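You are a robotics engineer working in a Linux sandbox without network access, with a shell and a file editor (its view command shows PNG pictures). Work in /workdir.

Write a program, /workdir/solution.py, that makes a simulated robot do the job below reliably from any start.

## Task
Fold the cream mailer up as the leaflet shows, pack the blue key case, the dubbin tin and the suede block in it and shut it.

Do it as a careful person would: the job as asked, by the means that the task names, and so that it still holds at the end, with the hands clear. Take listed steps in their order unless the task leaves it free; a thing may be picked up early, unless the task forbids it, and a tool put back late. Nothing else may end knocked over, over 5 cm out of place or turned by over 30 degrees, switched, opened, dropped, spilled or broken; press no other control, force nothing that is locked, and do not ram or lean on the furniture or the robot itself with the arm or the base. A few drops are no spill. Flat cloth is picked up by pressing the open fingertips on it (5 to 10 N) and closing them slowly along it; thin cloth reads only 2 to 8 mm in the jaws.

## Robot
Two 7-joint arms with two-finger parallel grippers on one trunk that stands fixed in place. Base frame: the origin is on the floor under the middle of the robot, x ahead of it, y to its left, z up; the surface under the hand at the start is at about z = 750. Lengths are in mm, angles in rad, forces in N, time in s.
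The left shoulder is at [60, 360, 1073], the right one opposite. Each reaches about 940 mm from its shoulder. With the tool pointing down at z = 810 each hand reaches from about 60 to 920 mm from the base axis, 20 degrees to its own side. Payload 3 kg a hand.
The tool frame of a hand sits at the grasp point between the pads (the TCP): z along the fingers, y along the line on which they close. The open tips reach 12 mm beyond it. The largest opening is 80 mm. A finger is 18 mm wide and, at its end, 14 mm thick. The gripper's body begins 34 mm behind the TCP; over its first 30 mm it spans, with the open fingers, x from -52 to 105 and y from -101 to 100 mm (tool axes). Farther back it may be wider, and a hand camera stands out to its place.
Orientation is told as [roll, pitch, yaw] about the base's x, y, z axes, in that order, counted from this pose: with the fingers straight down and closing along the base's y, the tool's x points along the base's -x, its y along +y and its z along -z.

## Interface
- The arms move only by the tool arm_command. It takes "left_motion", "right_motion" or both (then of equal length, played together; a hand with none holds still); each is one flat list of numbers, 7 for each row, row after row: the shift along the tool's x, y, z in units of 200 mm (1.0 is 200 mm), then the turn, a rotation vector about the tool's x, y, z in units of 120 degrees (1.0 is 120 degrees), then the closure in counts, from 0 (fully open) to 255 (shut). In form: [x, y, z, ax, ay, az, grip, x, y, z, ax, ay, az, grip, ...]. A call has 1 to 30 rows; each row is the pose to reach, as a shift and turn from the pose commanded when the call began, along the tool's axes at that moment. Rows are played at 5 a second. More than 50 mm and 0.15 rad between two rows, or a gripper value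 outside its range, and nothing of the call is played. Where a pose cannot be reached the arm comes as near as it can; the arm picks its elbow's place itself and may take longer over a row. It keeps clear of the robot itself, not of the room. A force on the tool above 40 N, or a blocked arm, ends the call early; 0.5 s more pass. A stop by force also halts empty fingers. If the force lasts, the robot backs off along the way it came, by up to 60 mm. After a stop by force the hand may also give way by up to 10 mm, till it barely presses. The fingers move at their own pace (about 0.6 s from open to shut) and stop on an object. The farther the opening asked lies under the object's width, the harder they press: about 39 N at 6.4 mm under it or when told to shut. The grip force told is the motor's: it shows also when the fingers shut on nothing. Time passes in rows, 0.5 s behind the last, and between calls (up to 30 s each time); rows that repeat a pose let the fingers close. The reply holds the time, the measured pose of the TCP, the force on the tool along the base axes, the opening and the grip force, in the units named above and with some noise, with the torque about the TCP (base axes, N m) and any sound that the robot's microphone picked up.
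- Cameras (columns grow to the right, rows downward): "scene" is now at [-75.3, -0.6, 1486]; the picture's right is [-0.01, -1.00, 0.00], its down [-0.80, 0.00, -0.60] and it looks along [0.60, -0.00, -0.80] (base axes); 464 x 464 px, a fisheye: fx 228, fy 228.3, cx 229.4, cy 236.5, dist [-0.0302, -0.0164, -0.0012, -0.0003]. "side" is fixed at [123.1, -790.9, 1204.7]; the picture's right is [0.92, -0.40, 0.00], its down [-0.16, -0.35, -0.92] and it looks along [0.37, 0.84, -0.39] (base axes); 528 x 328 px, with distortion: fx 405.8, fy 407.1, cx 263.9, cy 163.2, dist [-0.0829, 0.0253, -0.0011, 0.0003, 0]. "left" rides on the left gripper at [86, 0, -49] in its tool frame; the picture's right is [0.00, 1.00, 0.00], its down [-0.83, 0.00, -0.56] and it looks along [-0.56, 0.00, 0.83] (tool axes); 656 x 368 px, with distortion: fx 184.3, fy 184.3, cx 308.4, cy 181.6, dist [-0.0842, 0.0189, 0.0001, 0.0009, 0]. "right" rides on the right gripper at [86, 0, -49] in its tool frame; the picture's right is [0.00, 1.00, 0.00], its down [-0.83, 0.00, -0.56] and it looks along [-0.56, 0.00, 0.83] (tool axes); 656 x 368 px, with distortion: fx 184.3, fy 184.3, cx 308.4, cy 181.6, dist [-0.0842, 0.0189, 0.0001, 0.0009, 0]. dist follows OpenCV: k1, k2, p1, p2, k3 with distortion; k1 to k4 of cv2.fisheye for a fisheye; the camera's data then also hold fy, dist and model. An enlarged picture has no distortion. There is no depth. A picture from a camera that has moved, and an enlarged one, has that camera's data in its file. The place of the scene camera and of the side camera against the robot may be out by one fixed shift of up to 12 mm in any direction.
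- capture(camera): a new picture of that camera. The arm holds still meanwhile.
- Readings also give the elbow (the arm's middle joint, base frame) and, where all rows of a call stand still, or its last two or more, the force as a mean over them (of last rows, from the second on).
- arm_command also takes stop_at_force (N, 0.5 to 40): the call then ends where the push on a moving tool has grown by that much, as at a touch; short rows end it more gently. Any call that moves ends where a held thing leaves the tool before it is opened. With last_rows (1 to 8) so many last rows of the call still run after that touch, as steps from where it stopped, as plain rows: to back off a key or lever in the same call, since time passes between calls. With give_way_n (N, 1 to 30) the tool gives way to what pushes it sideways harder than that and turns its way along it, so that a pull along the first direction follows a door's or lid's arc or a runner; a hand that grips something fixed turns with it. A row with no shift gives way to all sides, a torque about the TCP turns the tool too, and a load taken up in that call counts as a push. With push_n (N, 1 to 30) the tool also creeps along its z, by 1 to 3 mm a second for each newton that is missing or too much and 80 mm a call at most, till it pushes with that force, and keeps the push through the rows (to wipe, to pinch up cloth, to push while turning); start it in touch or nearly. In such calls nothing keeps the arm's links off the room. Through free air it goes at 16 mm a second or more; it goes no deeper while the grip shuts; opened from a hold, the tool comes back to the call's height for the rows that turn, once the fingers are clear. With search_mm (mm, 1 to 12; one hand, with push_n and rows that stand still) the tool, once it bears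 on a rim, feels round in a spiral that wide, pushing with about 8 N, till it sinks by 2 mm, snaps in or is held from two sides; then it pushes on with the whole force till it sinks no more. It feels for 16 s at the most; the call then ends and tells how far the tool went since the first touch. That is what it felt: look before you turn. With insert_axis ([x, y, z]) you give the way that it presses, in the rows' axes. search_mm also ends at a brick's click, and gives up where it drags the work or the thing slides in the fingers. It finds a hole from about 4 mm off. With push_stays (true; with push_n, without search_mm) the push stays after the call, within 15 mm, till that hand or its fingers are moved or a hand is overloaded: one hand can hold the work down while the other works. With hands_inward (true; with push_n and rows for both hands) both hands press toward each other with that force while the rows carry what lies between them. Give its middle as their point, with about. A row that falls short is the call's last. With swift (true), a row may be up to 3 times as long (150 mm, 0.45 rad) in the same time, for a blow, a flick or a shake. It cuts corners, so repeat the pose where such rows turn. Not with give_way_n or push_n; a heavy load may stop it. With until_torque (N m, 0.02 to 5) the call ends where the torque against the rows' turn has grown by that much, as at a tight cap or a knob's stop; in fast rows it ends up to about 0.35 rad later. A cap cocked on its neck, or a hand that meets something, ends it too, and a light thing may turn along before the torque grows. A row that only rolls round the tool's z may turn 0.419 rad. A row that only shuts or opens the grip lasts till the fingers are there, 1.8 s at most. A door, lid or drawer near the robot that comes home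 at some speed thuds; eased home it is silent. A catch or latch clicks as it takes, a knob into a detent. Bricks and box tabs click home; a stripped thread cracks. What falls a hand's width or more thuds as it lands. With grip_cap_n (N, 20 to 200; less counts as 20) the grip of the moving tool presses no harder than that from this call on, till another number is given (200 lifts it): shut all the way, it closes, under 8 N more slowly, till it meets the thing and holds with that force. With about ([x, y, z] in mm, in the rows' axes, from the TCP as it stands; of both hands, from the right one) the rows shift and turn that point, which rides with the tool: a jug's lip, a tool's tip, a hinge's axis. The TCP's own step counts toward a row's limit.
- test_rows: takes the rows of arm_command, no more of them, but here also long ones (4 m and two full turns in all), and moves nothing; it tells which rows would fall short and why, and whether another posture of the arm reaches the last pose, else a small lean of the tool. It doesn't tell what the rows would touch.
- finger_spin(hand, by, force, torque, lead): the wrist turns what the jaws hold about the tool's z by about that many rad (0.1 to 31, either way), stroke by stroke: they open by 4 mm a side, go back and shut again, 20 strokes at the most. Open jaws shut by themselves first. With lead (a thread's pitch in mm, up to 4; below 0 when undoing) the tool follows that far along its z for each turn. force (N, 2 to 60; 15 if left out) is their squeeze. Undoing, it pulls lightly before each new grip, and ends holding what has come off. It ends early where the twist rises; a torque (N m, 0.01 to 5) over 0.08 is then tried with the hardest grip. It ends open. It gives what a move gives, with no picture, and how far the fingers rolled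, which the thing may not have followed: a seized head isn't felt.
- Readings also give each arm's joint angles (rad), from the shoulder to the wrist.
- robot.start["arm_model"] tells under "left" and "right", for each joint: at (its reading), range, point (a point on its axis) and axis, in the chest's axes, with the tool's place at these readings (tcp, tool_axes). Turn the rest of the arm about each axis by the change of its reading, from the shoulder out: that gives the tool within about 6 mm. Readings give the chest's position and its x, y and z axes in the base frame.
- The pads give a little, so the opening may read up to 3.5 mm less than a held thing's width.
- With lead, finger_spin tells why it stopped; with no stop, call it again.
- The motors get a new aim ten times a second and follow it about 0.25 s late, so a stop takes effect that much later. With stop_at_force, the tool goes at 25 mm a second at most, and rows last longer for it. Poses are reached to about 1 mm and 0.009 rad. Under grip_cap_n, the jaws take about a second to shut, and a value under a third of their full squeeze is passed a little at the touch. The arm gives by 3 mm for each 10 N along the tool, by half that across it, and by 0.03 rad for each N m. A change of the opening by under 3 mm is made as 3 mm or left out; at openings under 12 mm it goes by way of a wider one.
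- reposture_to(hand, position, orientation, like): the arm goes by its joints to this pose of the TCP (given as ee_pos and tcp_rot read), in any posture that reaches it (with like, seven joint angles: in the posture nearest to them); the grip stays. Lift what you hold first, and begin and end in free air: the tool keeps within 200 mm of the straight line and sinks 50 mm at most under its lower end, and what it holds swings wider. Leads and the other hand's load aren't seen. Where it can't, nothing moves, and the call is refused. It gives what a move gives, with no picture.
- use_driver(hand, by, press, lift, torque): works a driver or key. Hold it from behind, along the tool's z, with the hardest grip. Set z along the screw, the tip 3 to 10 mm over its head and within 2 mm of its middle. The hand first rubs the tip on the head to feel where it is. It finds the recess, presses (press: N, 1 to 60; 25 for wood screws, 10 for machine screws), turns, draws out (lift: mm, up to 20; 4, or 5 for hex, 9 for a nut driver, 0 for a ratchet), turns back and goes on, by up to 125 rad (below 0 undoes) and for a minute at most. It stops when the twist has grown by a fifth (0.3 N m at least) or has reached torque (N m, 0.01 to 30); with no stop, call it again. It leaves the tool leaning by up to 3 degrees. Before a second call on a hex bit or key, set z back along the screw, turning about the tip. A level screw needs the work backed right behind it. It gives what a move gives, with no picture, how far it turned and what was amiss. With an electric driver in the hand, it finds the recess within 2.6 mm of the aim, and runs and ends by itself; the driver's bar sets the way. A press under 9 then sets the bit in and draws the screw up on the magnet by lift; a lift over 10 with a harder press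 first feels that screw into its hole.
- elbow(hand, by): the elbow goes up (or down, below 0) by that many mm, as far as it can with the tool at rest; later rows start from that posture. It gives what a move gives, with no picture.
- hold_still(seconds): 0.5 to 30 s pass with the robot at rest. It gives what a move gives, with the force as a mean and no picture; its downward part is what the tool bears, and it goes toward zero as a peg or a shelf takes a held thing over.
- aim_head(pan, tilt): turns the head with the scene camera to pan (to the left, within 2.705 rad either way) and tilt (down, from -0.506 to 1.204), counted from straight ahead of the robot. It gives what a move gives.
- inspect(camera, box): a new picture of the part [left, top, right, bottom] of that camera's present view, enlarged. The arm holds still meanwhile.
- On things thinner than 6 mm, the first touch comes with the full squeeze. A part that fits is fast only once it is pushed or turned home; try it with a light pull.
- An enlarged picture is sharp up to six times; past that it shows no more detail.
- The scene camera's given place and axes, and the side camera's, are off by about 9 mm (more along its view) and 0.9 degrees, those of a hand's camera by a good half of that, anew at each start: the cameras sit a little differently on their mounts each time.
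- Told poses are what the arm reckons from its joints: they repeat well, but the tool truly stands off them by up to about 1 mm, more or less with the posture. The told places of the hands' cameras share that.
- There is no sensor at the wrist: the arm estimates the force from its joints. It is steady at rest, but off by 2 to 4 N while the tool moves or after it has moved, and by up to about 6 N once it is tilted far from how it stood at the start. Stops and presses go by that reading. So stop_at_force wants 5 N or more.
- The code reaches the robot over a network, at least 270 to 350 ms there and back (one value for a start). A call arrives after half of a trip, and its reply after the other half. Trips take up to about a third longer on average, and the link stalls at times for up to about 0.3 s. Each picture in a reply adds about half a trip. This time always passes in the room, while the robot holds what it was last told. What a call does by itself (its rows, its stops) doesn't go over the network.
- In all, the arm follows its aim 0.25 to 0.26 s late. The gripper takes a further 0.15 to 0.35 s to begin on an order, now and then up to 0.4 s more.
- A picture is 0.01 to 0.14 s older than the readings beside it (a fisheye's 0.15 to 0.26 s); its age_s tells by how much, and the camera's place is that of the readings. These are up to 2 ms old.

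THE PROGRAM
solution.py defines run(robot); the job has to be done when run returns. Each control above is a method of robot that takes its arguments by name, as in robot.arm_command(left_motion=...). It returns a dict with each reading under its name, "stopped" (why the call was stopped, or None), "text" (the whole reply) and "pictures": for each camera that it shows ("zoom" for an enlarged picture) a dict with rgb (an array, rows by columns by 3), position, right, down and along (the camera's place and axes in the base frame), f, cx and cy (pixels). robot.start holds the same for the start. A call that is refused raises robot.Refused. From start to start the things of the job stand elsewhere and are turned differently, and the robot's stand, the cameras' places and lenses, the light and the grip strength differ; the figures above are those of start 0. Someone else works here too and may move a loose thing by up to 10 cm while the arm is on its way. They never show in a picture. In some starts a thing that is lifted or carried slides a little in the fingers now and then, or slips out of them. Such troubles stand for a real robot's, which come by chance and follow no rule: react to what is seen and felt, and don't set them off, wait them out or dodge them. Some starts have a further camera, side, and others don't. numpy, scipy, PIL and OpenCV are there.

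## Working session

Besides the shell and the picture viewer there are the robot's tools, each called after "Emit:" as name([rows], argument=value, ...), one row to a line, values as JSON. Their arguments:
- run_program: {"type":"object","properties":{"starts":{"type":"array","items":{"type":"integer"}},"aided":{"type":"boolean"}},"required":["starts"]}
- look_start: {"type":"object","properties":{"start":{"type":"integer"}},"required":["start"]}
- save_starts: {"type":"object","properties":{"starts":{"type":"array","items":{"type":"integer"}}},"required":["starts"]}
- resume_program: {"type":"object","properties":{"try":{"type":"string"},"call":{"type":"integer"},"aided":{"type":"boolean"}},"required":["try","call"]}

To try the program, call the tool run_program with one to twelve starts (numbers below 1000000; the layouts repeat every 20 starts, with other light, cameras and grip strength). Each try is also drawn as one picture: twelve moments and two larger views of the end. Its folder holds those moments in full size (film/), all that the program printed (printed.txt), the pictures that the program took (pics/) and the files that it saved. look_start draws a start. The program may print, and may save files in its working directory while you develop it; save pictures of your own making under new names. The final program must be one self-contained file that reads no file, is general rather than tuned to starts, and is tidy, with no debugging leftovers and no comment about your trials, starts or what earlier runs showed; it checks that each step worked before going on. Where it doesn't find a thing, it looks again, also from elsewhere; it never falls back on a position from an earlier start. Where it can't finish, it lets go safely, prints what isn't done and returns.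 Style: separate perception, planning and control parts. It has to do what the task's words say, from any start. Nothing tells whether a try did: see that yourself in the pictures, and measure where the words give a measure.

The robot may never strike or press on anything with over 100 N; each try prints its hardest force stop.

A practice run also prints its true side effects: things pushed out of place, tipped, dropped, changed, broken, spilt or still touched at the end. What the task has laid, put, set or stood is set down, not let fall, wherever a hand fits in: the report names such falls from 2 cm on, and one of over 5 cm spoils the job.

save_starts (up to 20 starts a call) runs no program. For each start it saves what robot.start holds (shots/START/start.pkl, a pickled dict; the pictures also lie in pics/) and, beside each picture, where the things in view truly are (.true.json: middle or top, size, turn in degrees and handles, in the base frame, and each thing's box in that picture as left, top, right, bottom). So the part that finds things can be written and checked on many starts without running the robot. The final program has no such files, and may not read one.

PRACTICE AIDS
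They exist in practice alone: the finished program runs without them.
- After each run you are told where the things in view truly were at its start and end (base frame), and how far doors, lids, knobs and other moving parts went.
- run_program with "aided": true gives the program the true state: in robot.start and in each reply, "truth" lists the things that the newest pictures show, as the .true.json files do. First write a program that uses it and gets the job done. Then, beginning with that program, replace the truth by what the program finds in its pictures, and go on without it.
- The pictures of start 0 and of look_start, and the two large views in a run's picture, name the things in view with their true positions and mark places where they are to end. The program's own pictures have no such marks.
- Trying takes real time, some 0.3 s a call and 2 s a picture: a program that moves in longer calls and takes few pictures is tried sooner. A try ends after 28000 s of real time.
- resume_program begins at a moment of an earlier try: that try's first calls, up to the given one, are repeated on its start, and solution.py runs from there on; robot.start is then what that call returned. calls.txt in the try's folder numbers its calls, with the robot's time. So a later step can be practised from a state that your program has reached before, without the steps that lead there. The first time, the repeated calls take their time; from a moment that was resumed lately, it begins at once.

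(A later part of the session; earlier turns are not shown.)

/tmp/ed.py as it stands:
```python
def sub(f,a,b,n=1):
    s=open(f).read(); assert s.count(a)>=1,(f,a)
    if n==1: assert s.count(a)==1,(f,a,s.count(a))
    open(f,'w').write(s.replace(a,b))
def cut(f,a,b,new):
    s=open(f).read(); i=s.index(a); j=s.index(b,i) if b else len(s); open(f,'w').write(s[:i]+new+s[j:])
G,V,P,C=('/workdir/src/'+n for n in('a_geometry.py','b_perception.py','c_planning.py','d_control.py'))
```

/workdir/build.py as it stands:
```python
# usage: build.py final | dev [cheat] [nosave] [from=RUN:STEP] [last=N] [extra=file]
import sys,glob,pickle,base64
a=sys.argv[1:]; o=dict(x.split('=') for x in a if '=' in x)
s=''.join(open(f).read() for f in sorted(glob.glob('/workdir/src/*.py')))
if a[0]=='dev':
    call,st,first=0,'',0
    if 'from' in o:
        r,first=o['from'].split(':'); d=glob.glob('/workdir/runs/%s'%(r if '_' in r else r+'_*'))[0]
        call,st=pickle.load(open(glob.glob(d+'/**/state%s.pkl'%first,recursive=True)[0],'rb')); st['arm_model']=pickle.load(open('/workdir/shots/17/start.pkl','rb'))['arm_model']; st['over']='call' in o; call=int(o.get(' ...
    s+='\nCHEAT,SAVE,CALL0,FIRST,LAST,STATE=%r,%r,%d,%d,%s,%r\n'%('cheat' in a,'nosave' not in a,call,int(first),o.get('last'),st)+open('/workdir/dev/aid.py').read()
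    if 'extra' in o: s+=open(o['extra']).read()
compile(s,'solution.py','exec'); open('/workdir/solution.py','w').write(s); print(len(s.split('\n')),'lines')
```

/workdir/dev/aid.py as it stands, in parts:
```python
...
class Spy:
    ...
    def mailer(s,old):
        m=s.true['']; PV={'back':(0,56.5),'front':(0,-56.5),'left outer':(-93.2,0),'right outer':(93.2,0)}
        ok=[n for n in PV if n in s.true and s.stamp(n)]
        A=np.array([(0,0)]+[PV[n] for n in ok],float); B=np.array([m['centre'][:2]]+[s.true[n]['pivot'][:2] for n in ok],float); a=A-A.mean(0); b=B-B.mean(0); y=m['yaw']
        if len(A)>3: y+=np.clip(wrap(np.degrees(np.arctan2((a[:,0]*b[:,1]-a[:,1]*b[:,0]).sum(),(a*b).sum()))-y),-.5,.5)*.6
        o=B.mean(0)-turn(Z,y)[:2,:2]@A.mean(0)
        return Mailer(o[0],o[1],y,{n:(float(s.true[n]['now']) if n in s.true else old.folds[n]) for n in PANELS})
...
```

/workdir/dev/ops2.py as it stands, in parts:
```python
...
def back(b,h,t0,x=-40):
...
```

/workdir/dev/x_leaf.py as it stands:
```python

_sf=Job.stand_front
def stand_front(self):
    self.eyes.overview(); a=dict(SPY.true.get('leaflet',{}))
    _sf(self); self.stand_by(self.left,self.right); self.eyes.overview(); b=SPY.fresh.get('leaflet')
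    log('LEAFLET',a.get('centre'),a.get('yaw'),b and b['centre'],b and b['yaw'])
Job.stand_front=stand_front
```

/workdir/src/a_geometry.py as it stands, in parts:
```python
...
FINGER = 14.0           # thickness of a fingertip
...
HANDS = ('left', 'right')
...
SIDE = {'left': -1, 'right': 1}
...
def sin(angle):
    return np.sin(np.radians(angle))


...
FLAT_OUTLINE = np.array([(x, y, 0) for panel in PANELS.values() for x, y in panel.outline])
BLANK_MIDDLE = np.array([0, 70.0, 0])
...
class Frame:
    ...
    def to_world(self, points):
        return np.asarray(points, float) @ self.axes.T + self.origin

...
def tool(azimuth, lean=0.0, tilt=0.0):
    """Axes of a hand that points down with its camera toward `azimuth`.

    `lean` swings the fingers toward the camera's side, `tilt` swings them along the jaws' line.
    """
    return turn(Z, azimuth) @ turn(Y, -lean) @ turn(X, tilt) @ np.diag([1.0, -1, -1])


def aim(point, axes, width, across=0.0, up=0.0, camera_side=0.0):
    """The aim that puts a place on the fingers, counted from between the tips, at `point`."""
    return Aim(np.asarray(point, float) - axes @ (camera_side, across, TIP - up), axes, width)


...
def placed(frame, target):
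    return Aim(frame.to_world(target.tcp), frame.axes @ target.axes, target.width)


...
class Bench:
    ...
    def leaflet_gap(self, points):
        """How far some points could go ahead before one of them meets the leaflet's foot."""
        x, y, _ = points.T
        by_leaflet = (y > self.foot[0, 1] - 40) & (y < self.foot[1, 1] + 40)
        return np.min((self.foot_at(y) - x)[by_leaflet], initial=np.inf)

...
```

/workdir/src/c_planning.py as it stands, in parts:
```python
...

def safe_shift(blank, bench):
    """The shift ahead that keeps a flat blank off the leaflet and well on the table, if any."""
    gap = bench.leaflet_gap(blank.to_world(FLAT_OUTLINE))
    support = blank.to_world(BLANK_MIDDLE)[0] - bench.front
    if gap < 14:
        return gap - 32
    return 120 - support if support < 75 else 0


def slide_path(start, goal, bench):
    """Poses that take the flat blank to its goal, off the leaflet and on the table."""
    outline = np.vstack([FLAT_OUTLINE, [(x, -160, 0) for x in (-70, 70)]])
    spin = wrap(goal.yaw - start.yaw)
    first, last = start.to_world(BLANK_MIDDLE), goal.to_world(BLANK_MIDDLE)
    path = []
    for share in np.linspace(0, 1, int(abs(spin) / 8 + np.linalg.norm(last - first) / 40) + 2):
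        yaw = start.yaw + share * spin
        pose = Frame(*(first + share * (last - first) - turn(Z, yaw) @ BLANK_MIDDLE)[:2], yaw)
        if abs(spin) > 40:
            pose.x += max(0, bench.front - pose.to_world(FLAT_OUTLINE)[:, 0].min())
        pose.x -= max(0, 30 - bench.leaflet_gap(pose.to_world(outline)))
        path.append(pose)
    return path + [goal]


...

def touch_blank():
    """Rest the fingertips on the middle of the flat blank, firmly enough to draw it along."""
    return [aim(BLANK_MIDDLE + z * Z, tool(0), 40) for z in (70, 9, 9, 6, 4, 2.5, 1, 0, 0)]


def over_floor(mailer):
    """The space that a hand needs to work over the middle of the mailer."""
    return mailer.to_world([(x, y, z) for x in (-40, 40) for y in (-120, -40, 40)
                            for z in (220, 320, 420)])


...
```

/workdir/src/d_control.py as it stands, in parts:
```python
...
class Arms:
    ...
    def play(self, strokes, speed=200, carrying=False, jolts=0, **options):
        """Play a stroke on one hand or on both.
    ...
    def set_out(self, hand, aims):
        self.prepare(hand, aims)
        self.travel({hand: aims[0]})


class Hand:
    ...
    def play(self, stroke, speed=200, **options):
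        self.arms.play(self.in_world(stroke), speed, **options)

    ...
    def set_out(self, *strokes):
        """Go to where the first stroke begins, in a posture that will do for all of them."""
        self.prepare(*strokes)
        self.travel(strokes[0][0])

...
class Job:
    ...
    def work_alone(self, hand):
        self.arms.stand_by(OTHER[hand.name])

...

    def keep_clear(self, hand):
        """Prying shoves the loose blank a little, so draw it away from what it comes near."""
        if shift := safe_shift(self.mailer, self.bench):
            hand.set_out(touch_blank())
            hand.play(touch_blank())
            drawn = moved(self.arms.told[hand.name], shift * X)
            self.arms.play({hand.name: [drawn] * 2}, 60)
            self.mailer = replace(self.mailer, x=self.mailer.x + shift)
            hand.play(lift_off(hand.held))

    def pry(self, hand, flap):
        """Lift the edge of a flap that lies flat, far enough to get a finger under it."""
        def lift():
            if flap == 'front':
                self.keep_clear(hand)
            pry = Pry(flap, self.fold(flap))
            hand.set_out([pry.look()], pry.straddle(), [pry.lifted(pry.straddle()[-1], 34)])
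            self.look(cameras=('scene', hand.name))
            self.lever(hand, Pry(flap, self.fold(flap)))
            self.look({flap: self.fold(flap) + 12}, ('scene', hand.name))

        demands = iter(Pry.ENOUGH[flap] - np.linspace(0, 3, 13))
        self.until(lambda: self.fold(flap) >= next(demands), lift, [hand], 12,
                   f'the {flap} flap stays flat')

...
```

```bash
cd /workdir; cat > /tmp/e5.py <<'EOF'
exec(open('/tmp/ed.py').read())
cut(P,'def safe_shift(blank, bench):','def slide_path(','''def lack_of_room(blank, bench):
    """How far a flat blank must go back if its lid is near the leaflet or far over the edge."""
    if sin(blank.yaw) < -0.7:
        room = bench.leaflet_gap(blank.to_world(FLAT_OUTLINE))
    elif sin(blank.yaw) > 0.7:
        room = blank.to_world(BLANK_MIDDLE)[0] - bench.front - 55
    else:
        return 0
    return min(38 - room, 60) if room < 20 else 0


def push_back(hand, blank, by):
    """With the shut fingers behind the side wall on its own side, push a flat blank back."""
    side = -SIDE[hand] * np.sign(sin(blank.yaw))
    edge = 53.5 + FINGER
    return [placed(blank, aim((172 * side, edge + ahead, z), tool(90 - 90 * side), 0))
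            for ahead, z in ((10, 70), (10, 8), (10, 8), (10, 3), (10, 1), (4, 1), (0, 1), (-by, 1),
                             (-by, 1), (3 - by, 8), (3 - by, 110))]


''')
cut(P,'def touch_blank():','def over_floor(','')
cut(C,'    def keep_clear(self, hand):','    def pry(self','''    def make_room(self):
        """Each pry shoves the loose blank a little toward its lid, so keep that side free."""
        if by := lack_of_room(self.mailer, self.bench):
            strokes = {hand: push_back(hand, self.mailer, by) for hand in HANDS}
            for hand, stroke in strokes.items():
                self.arms.set_out(hand, stroke)
            self.arms.play(strokes, 100)
            x, y, _ = self.mailer.to_world(-by * Y)
            self.mailer = replace(self.mailer, x=x, y=y)

''')
sub(C,'''                self.keep_clear(hand)
''','''                self.make_room()
                self.work_alone(hand)
''')
EOF
python3 /tmp/e5.py; grep -n "^def slide_path\|^def over_floor\|    def pry" -B3 src/*.py | cut -c1-120; sed -i "s/_sf(self); self.stand_by(self.left,self.right); self.eyes.overview()/_sf(self); self.stand_by(self.left,self.right); self.eyes.overview(); self.eyes.closeup('scene',self.bench.leaflet_points())/" dev/x_leaf.py;  python3 build.py dev nosave last=3 extra=dev/x_leaf.py
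```

```text
src/c_planning.py-114-                             (-by, 1), (3 - by, 8), (3 - by, 110))]
src/c_planning.py-115-
src/c_planning.py-116-
src/c_planning.py:117:def slide_path(start, goal, bench):
--
src/c_planning.py-238-    return [aim((211, 0, z), axes, 70, camera_side=8) for z in (70, 9, 9, 6, 4.5, 3, 1.5, 0, -1.5)
src/c_planning.py-239-
src/c_planning.py-240-
src/c_planning.py:241:def over_floor(mailer):
--
src/d_control.py-495-            x, y, _ = self.mailer.to_world(-by * Y)
src/d_control.py-496-            self.mailer = replace(self.mailer, x=x, y=y)
src/d_control.py-497-
src/d_control.py:498:    def pry(self, hand, flap):
2492 lines
```

Emit:
run_program(starts=[72,70,75,99,97,80], aided=true)

```text
start 72: the program ran to its end; ended at 208 s after 113 calls; force stops 0; side effects: none; picture: runs/067_start72/film.png
truly, at the start (base frame, mm): cream mailer middle [439.0, 43.0, 751.0], turned -88.0 degrees; blue key case middle [549.0, 298.0, 758.0], turned -177.0 degrees; cream mailer inside top [443.0, 43.0, 753.0], turned -88.0 degrees; dubbin tin middle [489.0, -299.0, 758.0], turned 176.0 degrees; suede block middle [364.0, -391.0, 758.0], turned 9.0 degrees; cream mailer left lid wing middle [608.0, 155.0, 751.0], turned to 0.0 degrees (shut 90.0, open 0.0); cream mailer lid middle [611.0, 50.0, 751.0], turned to -0.0 degrees (shut 90.0, open 0.0); cream mailer left back ear middle [520.0, 161.0, 751.0], turned to 0.0 degrees (shut 90.0, open 0.0); cream mailer back wall middle [526.0, 47.0, 751.0], turned to -0.0 degrees (shut 90.0, open 0.0); cream mailer tuck flap middle [693.0, 53.0, 751.0], turned to -0.0 degrees (shut 90.0, open 0.0); cream mailer left outer wall middle [434.0, 167.0, 751.0], turned to -0.0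 degrees (shut 90.0, open 0.0); cream mailer left wall top middle [433.0, 201.0, 751.0], turned to 0.0 degrees (shut 90.0, open 0.0); cream mailer right lid wing middle [616.0, -54.0, 751.0], turned to 0.0 degrees (shut 90.0, open 0.0); cream mailer left inner wall middle [431.0, 234.0, 751.0], turned to 0.0 degrees (shut 90.0, open 0.0); cream mailer right back ear middle [529.0, -68.0, 751.0], turned to 0.0 degrees (shut 90.0, open 0.0); leaflet middle [761.0, -182.0, 895.0], turned -103.0 degrees
truly, at the end (base frame, mm): cream mailer middle [428.0, 46.0, 752.0], turned -87.0 degrees; blue key case middle [549.0, 298.0, 758.0], turned -177.0 degrees; cream mailer inside top [432.0, 47.0, 753.0], turned -87.0 degrees; dubbin tin middle [489.0, -299.0, 758.0], turned 176.0 degrees; suede block middle [398.0, -397.0, 758.0], turned 1.0 degrees; cream mailer left inner wall middle [418.0, 237.0, 752.0], turned to 0.0 degrees (shut 90.0, open 0.0); cream mailer left wall top middle [420.0, 204.0, 752.0], turned to 0.0 degrees (shut 90.0, open 0.0); leaflet middle [761.0, -182.0, 895.0], turned -103.0 degrees; cream mailer left front ear middle [350.0, 157.0, 776.0], turned to 0.0 degrees (shut 90.0, open 0.0); cream mailer left back ear middle [507.0, 166.0, 752.0], turned to 0.2 degrees (shut 90.0, open 0.0); cream mailer left outer wall middle [421.0, 170.0, 752.0], turned to 0.0 degrees (shut 90.0, open 0.0); cream mailer right inner wall middle [438.0, -144.0, 752.0], turned to 0.1 degrees (shut 90.0, open 0.0); cream mailer left lid wing middle [595.0, 160.0, 752.0], turned to 0.1 degrees (shut 90.0, open 0.0); cream mailer right wall top middle [436.0, -111.0, 752.0], turned to -0.0 degrees (shut 90.0, open 0.0)
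truly, parts that move: cream mailer left lid wing turns from 90 (shut) to 0 (open) degrees: 0 at the start, 0 to 0.1 on the way, 0.1 at the end; cream mailer lid turns from 90 (shut) to 0 (open) degrees: -0 at the start, -0 to -0 on the way, 0 at the end; cream mailer left back ear turns from 90 (shut) to 0 (open) degrees: 0 at the start, 0 to 0.2 on the way, 0.2 at the end; cream mailer back wall turns from 90 (shut) to 0 (open) degrees: -0 at the start, -0 to 4.8 on the way, -0 at the end; cream mailer tuck flap turns from 90 (shut) to 0 (open) degrees: -0 at the start, -0 to -0 on the way, 0 at the end; cream mailer left outer wall turns from 90 (shut) to 0 (open) degrees: -0 at the start, -0.1 to 0.1 on the way, 0 at the end; cream mailer left wall top turns from 90 (shut) to 0 (open) degrees: 0 at the start, 0 to 0 on the way, 0 at the end; cream mailer right lid wing turns from 90 (shut) to 0 (open) degrees: 0 at the start, 0 to 0 on the way, 0 at the end
OK 207 s, real 367 s

start 70: the program ran to its end; ended at 202 s after 103 calls; force stops 0; side effects: none; picture: runs/067_start70/film.png
truly, at the start (base frame, mm): cream mailer middle [418.0, 13.0, 751.0], turned -121.0 degrees; blue key case middle [617.0, 288.0, 758.0], turned -134.0 degrees; cream mailer inside top [421.0, 11.0, 753.0], turned -121.0 degrees; dubbin tin middle [397.0, -252.0, 758.0], turned 164.0 degrees; suede block middle [597.0, -233.0, 758.0], turned 160.0 degrees; cream mailer right lid wing middle [514.0, -165.0, 751.0], turned to 0.0 degrees (shut 90.0, open 0.0); leaflet middle [787.0, -25.0, 895.0], turned -101.0 degrees; cream mailer right back ear middle [433.0, -130.0, 751.0], turned to 0.0 degrees (shut 90.0, open 0.0); cream mailer tuck flap middle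 [637.0, -116.0, 751.0], turned to -0.0 degrees (shut 90.0, open 0.0); cream mailer lid middle [566.0, -75.0, 751.0], turned to -0.0 degrees (shut 90.0, open 0.0); cream mailer right inner wall middle [321.0, -152.0, 751.0], turned to 0.0 degrees (shut 90.0, open 0.0); cream mailer left inner wall middle [515.0, 177.0, 751.0], turned to 0.0 degrees (shut 90.0, open 0.0); cream mailer left back ear middle [550.0, 68.0, 751.0], turned to 0.0 degrees (shut 90.0, open 0.0); cream mailer left lid wing middle [620.0, 15.0, 751.0], turned to 0.0 degrees (shut 90.0, open 0.0); cream mailer right wall top middle [338.0, -123.0, 751.0], turned to 0.0 degrees (shut 90.0, open 0.0); cream mailer left wall top middle [498.0, 149.0, 751.0], turned to 0.0 degrees (shut 90.0, open 0.0)
truly, at the end (base frame, mm): cream mailer middle [409.0, 17.0, 752.0], turned -119.0 degrees; blue key case middle [617.0, 288.0, 758.0], turned -134.0 degrees; cream mailer inside top [413.0, 15.0, 753.0], turned -119.0 degrees; dubbin tin middle [420.0, -282.0, 758.0], turned 156.0 degrees; suede block middle [602.0, -281.0, 758.0], turned 180.0 degrees; cream mailer left front ear middle [403.0, 152.0, 777.0], turned to 0.0 degrees (shut 90.0, open 0.0); cream mailer left inner wall middle [503.0, 184.0, 752.0], turned to 0.0 degrees (shut 90.0, open 0.0); cream mailer right lid wing middle [509.0, -159.0, 752.0], turned to 0.6 degrees (shut 90.0, open 0.0); cream mailer left wall top middle [486.0, 155.0, 752.0], turned to 0.0 degrees (shut 90.0, open 0.0); cream mailer left outer wall middle [470.0, 125.0, 752.0], turned to -0.0 degrees (shut 90.0, open 0.0); cream mailer right back ear middle [428.0, -125.0, 752.0], turned to 0.6 degrees (shut 90.0, open 0.0)
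truly, parts that move: cream mailer right lid wing turns from 90 (shut) to 0 (open) degrees: 0 at the start, 0 to 0.6 on the way, 0.6 at the end; cream mailer right back ear turns from 90 (shut) to 0 (open) degrees: 0 at the start, 0 to 0.6 on the way, 0.6 at the end; cream mailer tuck flap turns from 90 (shut) to 0 (open) degrees: -0 at the start, -0 to -0 on the way, 0 at the end; cream mailer lid turns from 90 (shut) to 0 (open) degrees: -0 at the start, -0 to -0 on the way, -0 at the end; cream mailer right inner wall turns from 90 (shut) to 0 (open) degrees: 0 at the start, 0 to 0 on the way, 0 at the end; cream mailer left inner wall turns from 90 (shut) to 0 (open) degrees: 0 at the start, 0 to 0 on the way, 0 at the end; cream mailer left back ear turns from 90 (shut) to 0 (open) degrees: 0 at the start, 0 to 0.1 on the way, 0.1 at the end; cream mailer left lid wing turns from 90 (shut) to 0 (open) degrees: 0 at the start, 0 to 0 on the way, 0 at the end
OK 202 s, real 346 s

start 75: the program ran to its end; ended at 179 s after 93 calls; force stops 0; side effects: none; picture: runs/067_start75/film.png
truly, at the start (base frame, mm): cream mailer middle [493.0, 52.0, 751.0], turned -66.0 degrees; blue key case middle [566.0, 358.0, 758.0], turned -45.0 degrees; cream mailer inside top [496.0, 53.0, 753.0], turned -66.0 degrees; dubbin tin middle [544.0, -228.0, 758.0], turned -55.0 degrees; suede block middle [666.0, -278.0, 758.0], turned 22.0 degrees; cream mailer left back ear middle [524.0, 191.0, 751.0], turned to 0.0 degrees (shut 90.0, open 0.0); cream mailer left outer wall middle [442.0, 165.0, 751.0], turned to -0.0 degrees (shut 90.0, open 0.0); cream mailer left wall top middle [428.0, 196.0, 751.0], turned to 0.0 degrees (shut 90.0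, open 0.0); cream mailer back wall middle [572.0, 87.0, 751.0], turned to -0.0 degrees (shut 90.0, open 0.0); cream mailer left inner wall middle [414.0, 226.0, 751.0], turned to 0.0 degrees (shut 90.0, open 0.0); cream mailer left lid wing middle [608.0, 218.0, 751.0], turned to 0.0 degrees (shut 90.0, open 0.0); cream mailer left front ear middle [367.0, 121.0, 751.0], turned to -0.0 degrees (shut 90.0, open 0.0); cream mailer lid middle [650.0, 122.0, 751.0], turned to -0.0 degrees (shut 90.0, open 0.0); cream mailer front wall middle [413.0, 16.0, 751.0], turned to 0.0 degrees (shut 90.0, open 0.0); cream mailer right back ear middle [618.0, -18.0, 751.0], turned to 0.0 degrees (shut 90.0, open 0.0); cream mailer tuck flap middle [724.0, 156.0, 751.0], turned to -0.0 degrees (shut 90.0, open 0.0)
truly, at the end (base frame, mm): cream mailer middle [481.0, 45.0, 752.0], turned -67.0 degrees; blue key case middle [566.0, 358.0, 758.0], turned -45.0 degrees; cream mailer inside top [485.0, 46.0, 753.0], turned -67.0 degrees; dubbin tin middle [544.0, -278.0, 758.0], turned -28.0 degrees; suede block middle [666.0, -278.0, 758.0], turned 22.0 degrees; cream mailer left inner wall middle [407.0, 221.0, 752.0], turned to 0.1 degrees (shut 90.0, open 0.0); cream mailer left back ear middle [516.0, 184.0, 752.0], turned to 0.6 degrees (shut 90.0, open 0.0); cream mailer left wall top middle [420.0, 190.0, 752.0], turned to -0.0 degrees (shut 90.0, open 0.0); cream mailer left outer wall middle [433.0, 159.0, 752.0], turned to -0.0 degrees (shut 90.0, open 0.0); cream mailer left lid wing middle [600.0, 208.0, 752.0], turned to 0.6 degrees (shut 90.0, open 0.0); cream mailer left front ear middle [371.0, 123.0, 777.0], turned to 0.0 degrees (shut 90.0, open 0.0); cream mailer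 right front ear middle [460.0, -89.0, 777.0], turned to 0.0 degrees (shut 90.0, open 0.0); cream mailer right inner wall middle [555.0, -131.0, 752.0], turned to 0.0 degrees (shut 90.0, open 0.0)
truly, parts that move: cream mailer left back ear turns from 90 (shut) to 0 (open) degrees: 0 at the start, 0 to 0.6 on the way, 0.6 at the end; cream mailer left outer wall turns from 90 (shut) to 0 (open) degrees: -0 at the start, -0 to 0.5 on the way, -0 at the end; cream mailer left wall top turns from 90 (shut) to 0 (open) degrees: 0 at the start, 0 to 0 on the way, -0 at the end; cream mailer back wall turns from 90 (shut) to 0 (open) degrees: -0 at the start, -0 to 4.4 on the way, 0 at the end; cream mailer left inner wall turns from 90 (shut) to 0 (open) degrees: 0 at the start, 0 to 0.1 on the way, 0.1 at the end; cream mailer left lid wing turns from 90 (shut) to 0 (open) degrees: 0 at the start, 0 to 0.6 on the way, 0.6 at the end; cream mailer left front ear turns from 90 (shut) to 0 (open) degrees: -0 at the start, -0 to -0 on the way, 0 at the end; cream mailer lid turns from 90 (shut) to 0 (open) degrees: -0 at the start, -0 to -0 on the way, 0 at the end
OK 179 s, real 310 s

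start 99: the program ran to its end; ended at 613 s after 290 calls; force stops 11, the hardest at 40 N; side effects: none; picture: runs/067_start99/film.png
truly, at the start (base frame, mm): cream mailer middle [535.0, 36.0, 751.0], turned 82.0 degrees; blue key case middle [578.0, 333.0, 758.0], turned 136.0 degrees; cream mailer inside top [531.0, 37.0, 753.0], turned 82.0 degrees; dubbin tin middle [569.0, -248.0, 758.0], turned 47.0 degrees; suede block middle [737.0, -216.0, 758.0], turned -137.0 degrees; cream mailer right inner wall middle [560.0, 226.0, 751.0], turned to 0.0 degrees (shut 90.0, open 0.0); cream mailer right wall top middle [555.0, 193.0, 751.0], turned to 0.0 degrees (shut 90.0, open 0.0); cream mailer right outer wall middle [551.0, 159.0, 751.0], turned to -0.0 degrees (shut 90.0, open 0.0); cream mailer right back ear middle [465.0, 162.0, 751.0], turned to 0.0 degrees (shut 90.0, open 0.0); cream mailer right front ear middle [635.0, 139.0, 751.0], turned to -0.0 degrees (shut 90.0, open 0.0); cream mailer left inner wall middle [510.0, -153.0, 751.0], turned to 0.0 degrees (shut 90.0, open 0.0); cream mailer right lid wing middle [377.0, 163.0, 751.0], turned to 0.0 degrees (shut 90.0, open 0.0); cream mailer left wall top middle [514.0, -120.0, 751.0], turned to 0.0 degrees (shut 90.0, open 0.0); cream mailer left front ear middle [605.0, -89.0, 751.0], turned to -0.0 degrees (shut 90.0, open 0.0); cream mailer left outer wall middle [518.0, -86.0, 751.0], turned to -0.0 degrees (shut 90.0, open 0.0); cream mailer back wall middle [448.0, 48.0, 751.0], turned to -0.0 degrees (shut 90.0, open 0.0)
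truly, at the end (base frame, mm): cream mailer middle [498.0, 40.0, 752.0], turned 82.0 degrees; blue key case middle [578.0, 333.0, 758.0], turned 136.0 degrees; cream mailer inside top [494.0, 41.0, 753.0], turned 82.0 degrees; dubbin tin middle [599.0, -297.0, 758.0], turned 78.0 degrees; suede block middle [738.0, -272.0, 758.0], turned 180.0 degrees; cream mailer right inner wall middle [526.0, 230.0, 752.0], turned to -0.0 degrees (shut 90.0, open 0.0); cream mailer right wall top middle [521.0, 197.0, 752.0], turned to -0.1 degrees (shut 90.0, open 0.0); cream mailer right front ear middle [586.0, 144.0, 777.0], turned to 0.4 degrees (shut 90.0, open 0.0); cream mailer right outer wall middle [516.0, 163.0, 752.0], turned to 0.2 degrees (shut 90.0, open 0.0); cream mailer right back ear middle [430.0, 167.0, 752.0], turned to 0.1 degrees (shut 90.0, open 0.0); cream mailer left inner wall middle [470.0, -149.0, 752.0], turned to 0.0 degrees (shut 90.0, open 0.0); cream mailer left front ear middle [552.0, -84.0, 777.0], turned to 0.0 degrees (shut 90.0, open 0.0); cream mailer left wall top middle [475.0, -116.0, 752.0], turned to -0.1 degrees (shut 90.0, open 0.0); cream mailer right lid wing middle [342.0, 169.0, 752.0], turned to 0.1 degrees (shut 90.0, open 0.0)
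truly, parts that move: cream mailer right inner wall turns from 90 (shut) to 0 (open) degrees: 0 at the start, 0 to 0.1 on the way, -0 at the end; cream mailer right wall top turns from 90 (shut) to 0 (open) degrees: 0 at the start, -0.1 to 0 on the way, -0.1 at the end; cream mailer right outer wall turns from 90 (shut) to 0 (open) degrees: -0 at the start, -0.1 to 0.3 on the way, 0.2 at the end; cream mailer right back ear turns from 90 (shut) to 0 (open) degrees: 0 at the start, 0 to 0.1 on the way, 0.1 at the end; cream mailer right front ear turns from 90 (shut) to 0 (open) degrees: -0 at the start, -0 to 0.5 on the way, 0.4 at the end; cream mailer left inner wall turns from 90 (shut) to 0 (open) degrees: 0 at the start, -0.1 to 0.1 on the way, 0 at the end; cream mailer right lid wing turns from 90 (shut) to 0 (open) degrees: 0 at the start, 0 to 0.1 on the way, 0.1 at the end; cream mailer left wall top turns from 90 (shut) to 0 (open) degrees: 0 at the start, -0.1 to 0 on the way, -0.1 at the end
OK 613 s, real 911 s

start 97: the program ran to its end; ended at 152 s after 79 calls; force stops 0; side effects: none; picture: runs/067_start97/film.png
truly, at the start (base frame, mm): cream mailer middle [403.0, 3.0, 751.0], turned -91.0 degrees; blue key case middle [623.0, 300.0, 758.0], turned -105.0 degrees; cream mailer inside top [407.0, 3.0, 753.0], turned -91.0 degrees; dubbin tin middle [423.0, -266.0, 758.0], turned 6.0 degrees; suede block middle [618.0, -174.0, 758.0], turned -155.0 degrees; cream mailer left inner wall middle [405.0, 194.0, 751.0], turned to 0.0 degrees (shut 90.0, open 0.0); cream mailer left back ear middle [490.0, 117.0, 751.0], turned to 0.0 degrees (shut 90.0, open 0.0); cream mailer left wall top middle [404.0, 161.0,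 751.0], turned to 0.0 degrees (shut 90.0, open 0.0); cream mailer left lid wing middle [577.0, 105.0, 751.0], turned to 0.0 degrees (shut 90.0, open 0.0); cream mailer left outer wall middle [404.0, 127.0, 751.0], turned to -0.0 degrees (shut 90.0, open 0.0); cream mailer right inner wall middle [401.0, -188.0, 751.0], turned to 0.0 degrees (shut 90.0, open 0.0); cream mailer left front ear middle [318.0, 118.0, 751.0], turned to -0.0 degrees (shut 90.0, open 0.0); cream mailer right lid wing middle [575.0, -104.0, 751.0], turned to 0.0 degrees (shut 90.0, open 0.0); leaflet middle [775.0, -69.0, 895.0], turned -100.0 degrees; cream mailer right back ear middle [487.0, -113.0, 751.0], turned to 0.0 degrees (shut 90.0, open 0.0); cream mailer back wall middle [490.0, 2.0, 751.0], turned to -0.0 degrees (shut 90.0, open 0.0)
truly, at the end (base frame, mm): cream mailer middle [413.0, 2.0, 752.0], turned -91.0 degrees; blue key case middle [623.0, 300.0, 758.0], turned -105.0 degrees; cream mailer inside top [417.0, 2.0, 753.0], turned -91.0 degrees; dubbin tin middle [438.0, -281.0, 758.0], turned -61.0 degrees; suede block middle [600.0, -281.0, 758.0], turned -180.0 degrees; cream mailer left inner wall middle [417.0, 193.0, 752.0], turned to -0.0 degrees (shut 90.0, open 0.0); cream mailer right inner wall middle [409.0, -189.0, 752.0], turned to 0.0 degrees (shut 90.0, open 0.0); cream mailer left wall top middle [416.0, 159.0, 752.0], turned to -0.0 degrees (shut 90.0, open 0.0); cream mailer right wall top middle [409.0, -156.0, 752.0], turned to -0.0 degrees (shut 90.0, open 0.0); cream mailer left front ear middle [344.0, 118.0, 777.0], turned to 0.0 degrees (shut 90.0, open 0.0); cream mailer left outer wall middle [415.0, 126.0, 752.0], turned to 0.0 degrees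 (shut 90.0, open 0.0); cream mailer right back ear middle [496.0, -115.0, 752.0], turned to 0.1 degrees (shut 90.0, open 0.0); cream mailer left back ear middle [501.0, 115.0, 752.0], turned to 0.1 degrees (shut 90.0, open 0.0); cream mailer right front ear middle [339.0, -112.0, 777.0], turned to 0.0 degrees (shut 90.0, open 0.0); cream mailer right outer wall middle [410.0, -122.0, 752.0], turned to 0.0 degrees (shut 90.0, open 0.0)
truly, parts that move: cream mailer left inner wall turns from 90 (shut) to 0 (open) degrees: 0 at the start, 0 to 0 on the way, -0 at the end; cream mailer left back ear turns from 90 (shut) to 0 (open) degrees: 0 at the start, 0 to 0.1 on the way, 0.1 at the end; cream mailer left wall top turns from 90 (shut) to 0 (open) degrees: 0 at the start, 0 to 0 on the way, -0 at the end; cream mailer left lid wing turns from 90 (shut) to 0 (open) degrees: 0 at the start, 0 to 0 on the way, 0 at the end; cream mailer left outer wall turns from 90 (shut) to 0 (open) degrees: -0 at the start, -0 to 0.1 on the way, 0 at the end; cream mailer right inner wall turns from 90 (shut) to 0 (open) degrees: 0 at the start, 0 to 0 on the way, 0 at the end; cream mailer left front ear turns from 90 (shut) to 0 (open) degrees: -0 at the start, -0 to -0 on the way, 0 at the end; cream mailer right lid wing turns from 90 (shut) to 0 (open) degrees: 0 at the start, 0 to 0 on the way, 0 at the end
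OK 152 s, real 252 s

start 80: the program ran to its end; ended at 174 s after 95 calls; force stops 0; side effects: none; picture: runs/067_start80/film.png
truly, at the start (base frame, mm): cream mailer middle [408.0, 44.0, 751.0], turned -112.0 degrees; blue key case middle [676.0, 262.0, 758.0], turned 77.0 degrees; cream mailer inside top [412.0, 42.0, 753.0], turned -112.0 degrees; dubbin tin middle [428.0, -261.0, 758.0], turned 13.0 degrees; suede block middle [553.0, -365.0, 758.0], turned -113.0 degrees; cream mailer left back ear middle [531.0, 117.0, 751.0], turned to 0.0 degrees (shut 90.0, open 0.0); cream mailer left lid wing middle [608.0, 74.0, 751.0], turned to 0.0 degrees (shut 90.0, open 0.0); cream mailer left outer wall middle [455.0, 158.0, 751.0], turned to -0.0 degrees (shut 90.0, open 0.0); cream mailer left wall top middle [468.0, 189.0, 751.0], turned to 0.0 degrees (shut 90.0, open 0.0); cream mailer left inner wall middle [481.0, 220.0, 751.0], turned to 0.0 degrees (shut 90.0, open 0.0); cream mailer back wall middle [489.0, 10.0, 751.0], turned to -0.0 degrees (shut 90.0, open 0.0); cream mailer lid middle [567.0, -22.0, 751.0], turned to -0.0 degrees (shut 90.0, open 0.0); cream mailer left front ear middle [373.0, 182.0, 751.0], turned to -0.0 degrees (shut 90.0, open 0.0); cream mailer tuck flap middle [643.0, -53.0, 751.0], turned to -0.0 degrees (shut 90.0, open 0.0); cream mailer front wall middle [328.0, 77.0, 751.0], turned to 0.0 degrees (shut 90.0, open 0.0); leaflet middle [773.0, -80.0, 895.0], turned -101.0 degrees
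truly, at the end (base frame, mm): cream mailer middle [420.0, 40.0, 752.0], turned -112.0 degrees; blue key case middle [676.0, 278.0, 758.0], turned -180.0 degrees; cream mailer inside top [424.0, 38.0, 753.0], turned -112.0 degrees; dubbin tin middle [427.0, -281.0, 758.0], turned 18.0 degrees; suede block middle [553.0, -365.0, 758.0], turned -113.0 degrees; cream mailer left front ear middle [396.0, 173.0, 777.0], turned to 0.0 degrees (shut 90.0, open 0.0); cream mailer left inner wall middle [491.0, 217.0, 752.0], turned to -0.0 degrees (shut 90.0, open 0.0); cream mailer left wall top middle [478.0, 186.0, 752.0], turned to -0.0 degrees (shut 90.0, open 0.0); cream mailer left outer wall middle [466.0, 155.0, 752.0], turned to 0.0 degrees (shut 90.0, open 0.0); cream mailer right lid wing middle [542.0, -122.0, 752.0], turned to 0.4 degrees (shut 90.0, open 0.0); cream mailer left back ear middle [542.0, 115.0, 752.0], turned to 0.1 degrees (shut 90.0, open 0.0); cream mailer right back ear middle [457.0, -99.0, 752.0], turned to 0.4 degrees (shut 90.0, open 0.0); cream mailer right inner wall middle [349.0, -138.0, 752.0], turned to -0.0 degrees (shut 90.0, open 0.0)
truly, parts that move: cream mailer left back ear turns from 90 (shut) to 0 (open) degrees: 0 at the start, 0 to 0.1 on the way, 0.1 at the end; cream mailer left lid wing turns from 90 (shut) to 0 (open) degrees: 0 at the start, 0 to 0 on the way, 0 at the end; cream mailer left outer wall turns from 90 (shut) to 0 (open) degrees: -0 at the start, -0 to 0.3 on the way, 0 at the end; cream mailer left wall top turns from 90 (shut) to 0 (open) degrees: 0 at the start, 0 to 0 on the way, -0 at the end; cream mailer left inner wall turns from 90 (shut) to 0 (open) degrees: 0 at the start, 0 to 0 on the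 way, -0 at the end; cream mailer back wall turns from 90 (shut) to 0 (open) degrees: -0 at the start, -0 to 0.2 on the way, 0 at the end; cream mailer lid turns from 90 (shut) to 0 (open) degrees: -0 at the start, -0 to -0 on the way, -0 at the end; cream mailer left front ear turns from 90 (shut) to 0 (open) degrees: -0 at the start, -0 to -0 on the way, 0 at the end
OK 173 s, real 306 s
```

```bash
cd /workdir; for d in runs/067_start*; do echo $d lifts $(grep -c "lift:" $d/log.txt); grep -E -A6 "make_room" $d/log.txt | grep -E "make_room|look|test" | cut -c1-150 | head -9; grep -E "LEAF|!!|TROUB|out of reach" $d/log.txt | cut -c1-100; grep -o " j[0-9]:[-0-9]*" $d/log.txt | sort | uniq -c | tr '\n' ' '; done
```

```text
runs/067_start70 lifts 2
#46 88s make_room:1982 L(-173.4 76.2 68.4)(-1 -1 -0) w0.0 g20 | (-0 -0 1) y-0 t0  
#48 92s make_room:1982 R(173.3 77.3 69.2)(1 1 -1) w0.0 g19 | (-0 -0 1) y-0 t0  
#49 96s make_room:1983 L(-172.5 49.2 110.8)(-1 0 -1) w0.0 g19 R(172.2 49.3 110.3)(-0 0 -2) w0.0 g20 | (0 -21 2) y1 t0  
   look 1s s0.87 at (400.6 22.7 -120.5) err (-0.2 0.6 -0.2) 
#92 180s hook:2053 L(34.4 -79.9 13.3)(0 3 -2) w16.2 g3 | (0 -5 4) y0 t2 B=1 F=33 !! stopped in row 1
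LEAFLET [787.0, -25.0, 895.0] -101.0 None None
      1  j4:9 runs/067_start72 lifts 3
#36 65s make_room:1982 L(-171.6 76.8 69.9)(0 -1 1) w0.0 g14 | (1 -0 1) y-0 t0  
#38 68s make_room:1982 R(171.0 77.7 70.4)(2 -0 1) w0.0 g14 | (1 -0 1) y-0 t0  
#39 73s make_room:1983 L(-171.7 37.1 110.3)(0 -1 -1) w0.0 g14 R(172.4 36.8 110.3)(1 -1 -2) w0.0 g14 | (0 -33 2) y-0 t0  
   look 1s s0.87 at (406.5 42.4 -88.2) err (-0.3 0.7 -0.2) 
LEAFLET [761.0, -182.0, 895.0] -103.0 [761.0, -182.0, 895.0] -103.0
runs/067_start75 lifts 2
#35 64s make_room:1982 L(-173.1 76.8 69.9)(1 1 1) w0.0 g18 | (-0 0 1) y0 t0  
#38 71s make_room:1982 R(172.8 78.5 68.5)(-0 0 1) w0.0 g18 | (-0 0 1) y0 t0  
#39 76s make_room:1983 L(-172.2 46.3 110.5)(0 -1 -2) w0.0 g18 R(172.7 46.0 110.3)(1 -0 1) w0.0 g18 | (-0 -24 2) y0 t0  
   look 1s s0.87 at (470.5 41.6 -66.2) err (0.3 -0.4 -0.2) 
LEAFLET [857.0, 43.0, 895.0] -90.0 None None
runs/067_start80 lifts 2
#84 153s hook:2053 L(34.6 -80.7 13.0)(-0 0 1) w12.8 | (-0 -7 2) y-0 t0 F=42 !! stopped in row 19 (le
LEAFLET [773.0, -80.0, 895.0] -101.0 None None
runs/067_start97 lifts 1
LEAFLET [775.0, -69.0, 895.0] -100.0 None None
runs/067_start99 lifts 12
#131 266s make_room:1982 L(171.6 77.7 69.8)(2 -1 2) w0.0 g28 | (0 1 2) y-0 t0 F=1 
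#135 274s make_room:1982 R(-170.3 78.5 71.5)(1 1 -1) w0.0 g21 | (0 1 2) y-0 t0  
#136 279s make_room:1983 L(171.9 47.8 110.1)(1 0 0) w0.0 g29 R(-172.1 47.7 109.4)(1 1 -0) w0.0 g21 | (0 -22 2) y-0 t0  
   look 1s s0.86 at (520.8 39.2 82.1) err (0.3 -0.7 0.1) lI=6 lT=-4[-4] rI=1
#189 397s make_room:1982 L(171.7 78.0 69.7)(0 -0 2) w0.0 g31 | (0 1 2) y-0 t0 F=1 
#193 406s make_room:1982 R(-170.9 77.7 70.1)(1 1 0) w0.0 g27 | (0 1 2) y-0 t0  
#194 411s make_room:1983 L(172.6 48.1 110.1)(1 0 1) w0.0 g31 R(-172.0 48.3 109.4)(1 1 -1) w0.0 g27 | (0 -21 2) y-0 t0  
   look 1s s0.87 at (520.8 40.1 82.4) err (0.6 -0.5 0.2) lI=1
#231 490s make_room:1982 L(171.8 77.3 69.7)(0 -1 1) w0.0 g31 | (-0 -0 2) y-0 t0 F=1 
#55 106s lever:1964 R(-35.4 -77.3 2.6)(0 3 2) w71.6 | (-1 8 1) y-1 t0  !! stopped in row 2 (right ha
#74 146s lever:1964 R(-35.0 -76.7 2.5)(-0 -0 1) w73.0 | (-1 11 1) y-0 t0  !! stopped in row 2 (right
#91 182s lever:1964 R(-35.2 -76.8 2.3)(1 2 3) w72.0 | (-0 7 2) y-0 t0  !! stopped in row 3 (right ha
#123 245s lever:1964 R(-33.7 -77.1 2.2)(1 2 2) w71.9 | (-1 7 2) y-0 t0 F=1 !! stopped in row 1 (righ
#149 303s lever:1964 R(-35.3 -76.7 2.3)(1 2 -0) w74.9 | (-0 8 2) y-0 t0 F=1 !! stopped in row 3 (rig
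#165 339s lever:1964 R(-33.8 -78.4 2.3)(1 1 2) w75.1 g2 | (-0 8 2) y-0 t0 F=1 !! stopped in row 2 (r
#181 376s lever:1964 R(-33.9 -76.6 2.4)(1 1 0) w72.2 | (-0 6 1) y-0 t0 F=1 !! stopped in row 1 (righ
#206 434s lever:1964 R(-34.6 -76.3 2.5)(1 1 2) w71.8 | (-1 11 2) y-0 t0 F=1 !! stopped in row 2 (rig
#223 470s lever:1964 R(-33.1 -76.7 2.2)(2 1 1) w75.4 | (-0 7 2) y-1 t0 F=1 !! stopped in row 1 (righ
#247 525s lever:1964 R(-34.1 -77.8 2.1)(0 1 7) w74.9 | (-2 11 2) y-0 t0 F=1 !! stopped in row 2 (rig
#271 571s lever:1974 R(-34.3 -66.8 29.4)(0 2 5) w69.1 | (0 5 1) y-0 t0 F=20 !! stopped in row 2 (rig
LEAFLET [903.0, 104.0, 895.0] -86.0 None None
```

```bash
cd /workdir && cp -r src src_bak9 && awk 'length>100 {print FILENAME": "FNR}' src/*.py; wc -l src/*.py; python3 build.py final && wc solution.py && python3 -c "import ast,sys; ast.parse(open('solution.py').read()); print('ok')"; head -40 solution.py
```

```text
   344 src/a_geometry.py
   476 src/b_perception.py
   669 src/c_planning.py
   873 src/d_control.py
  2362 total
2363 lines
  2362  12666 107131 solution.py
ok
"""Fold a roll-end mailer from its flat blank, pack three things in it and shut it.

The program has four parts: geometry (the blank and the hand), perception (what the pictures
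show), planning (where to work and how each stroke runs) and control (moving and checking).
Lengths are in mm and angles in degrees.
"""
import re
from collections import namedtuple
from contextlib import suppress
from dataclasses import dataclass, field, replace
from itertools import product

import cv2
import numpy as np
from scipy.spatial import KDTree
from scipy.spatial.transform import Rotation

# =================================================================================================
# Geometry
# =================================================================================================

TABLE_Z = 750.0
TIP = 12.0              # the fingertips reach this far beyond the tool point
PAD = 18.0              # height and width of a finger pad
FINGER = 14.0           # thickness of a fingertip
FLANGE = 207.0          # the arm's last link begins this far behind the tool point
BOARD = 3.0             # thickness of the card
THING_HEIGHT = 17.0
X, Y, Z = np.eye(3)
HANDS = ('left', 'right')
OTHER = {'left': 'right', 'right': 'left'}
SIDE = {'left': -1, 'right': 1}
SQUARE = -90.0          # yaw of a mailer whose front wall faces the robot

THING_SIZE = {'blue key case': (95, 50), 'dubbin tin': (48, 48), 'suede block': (62, 30)}


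def sin(angle):
    return np.sin(np.radians(angle))
```

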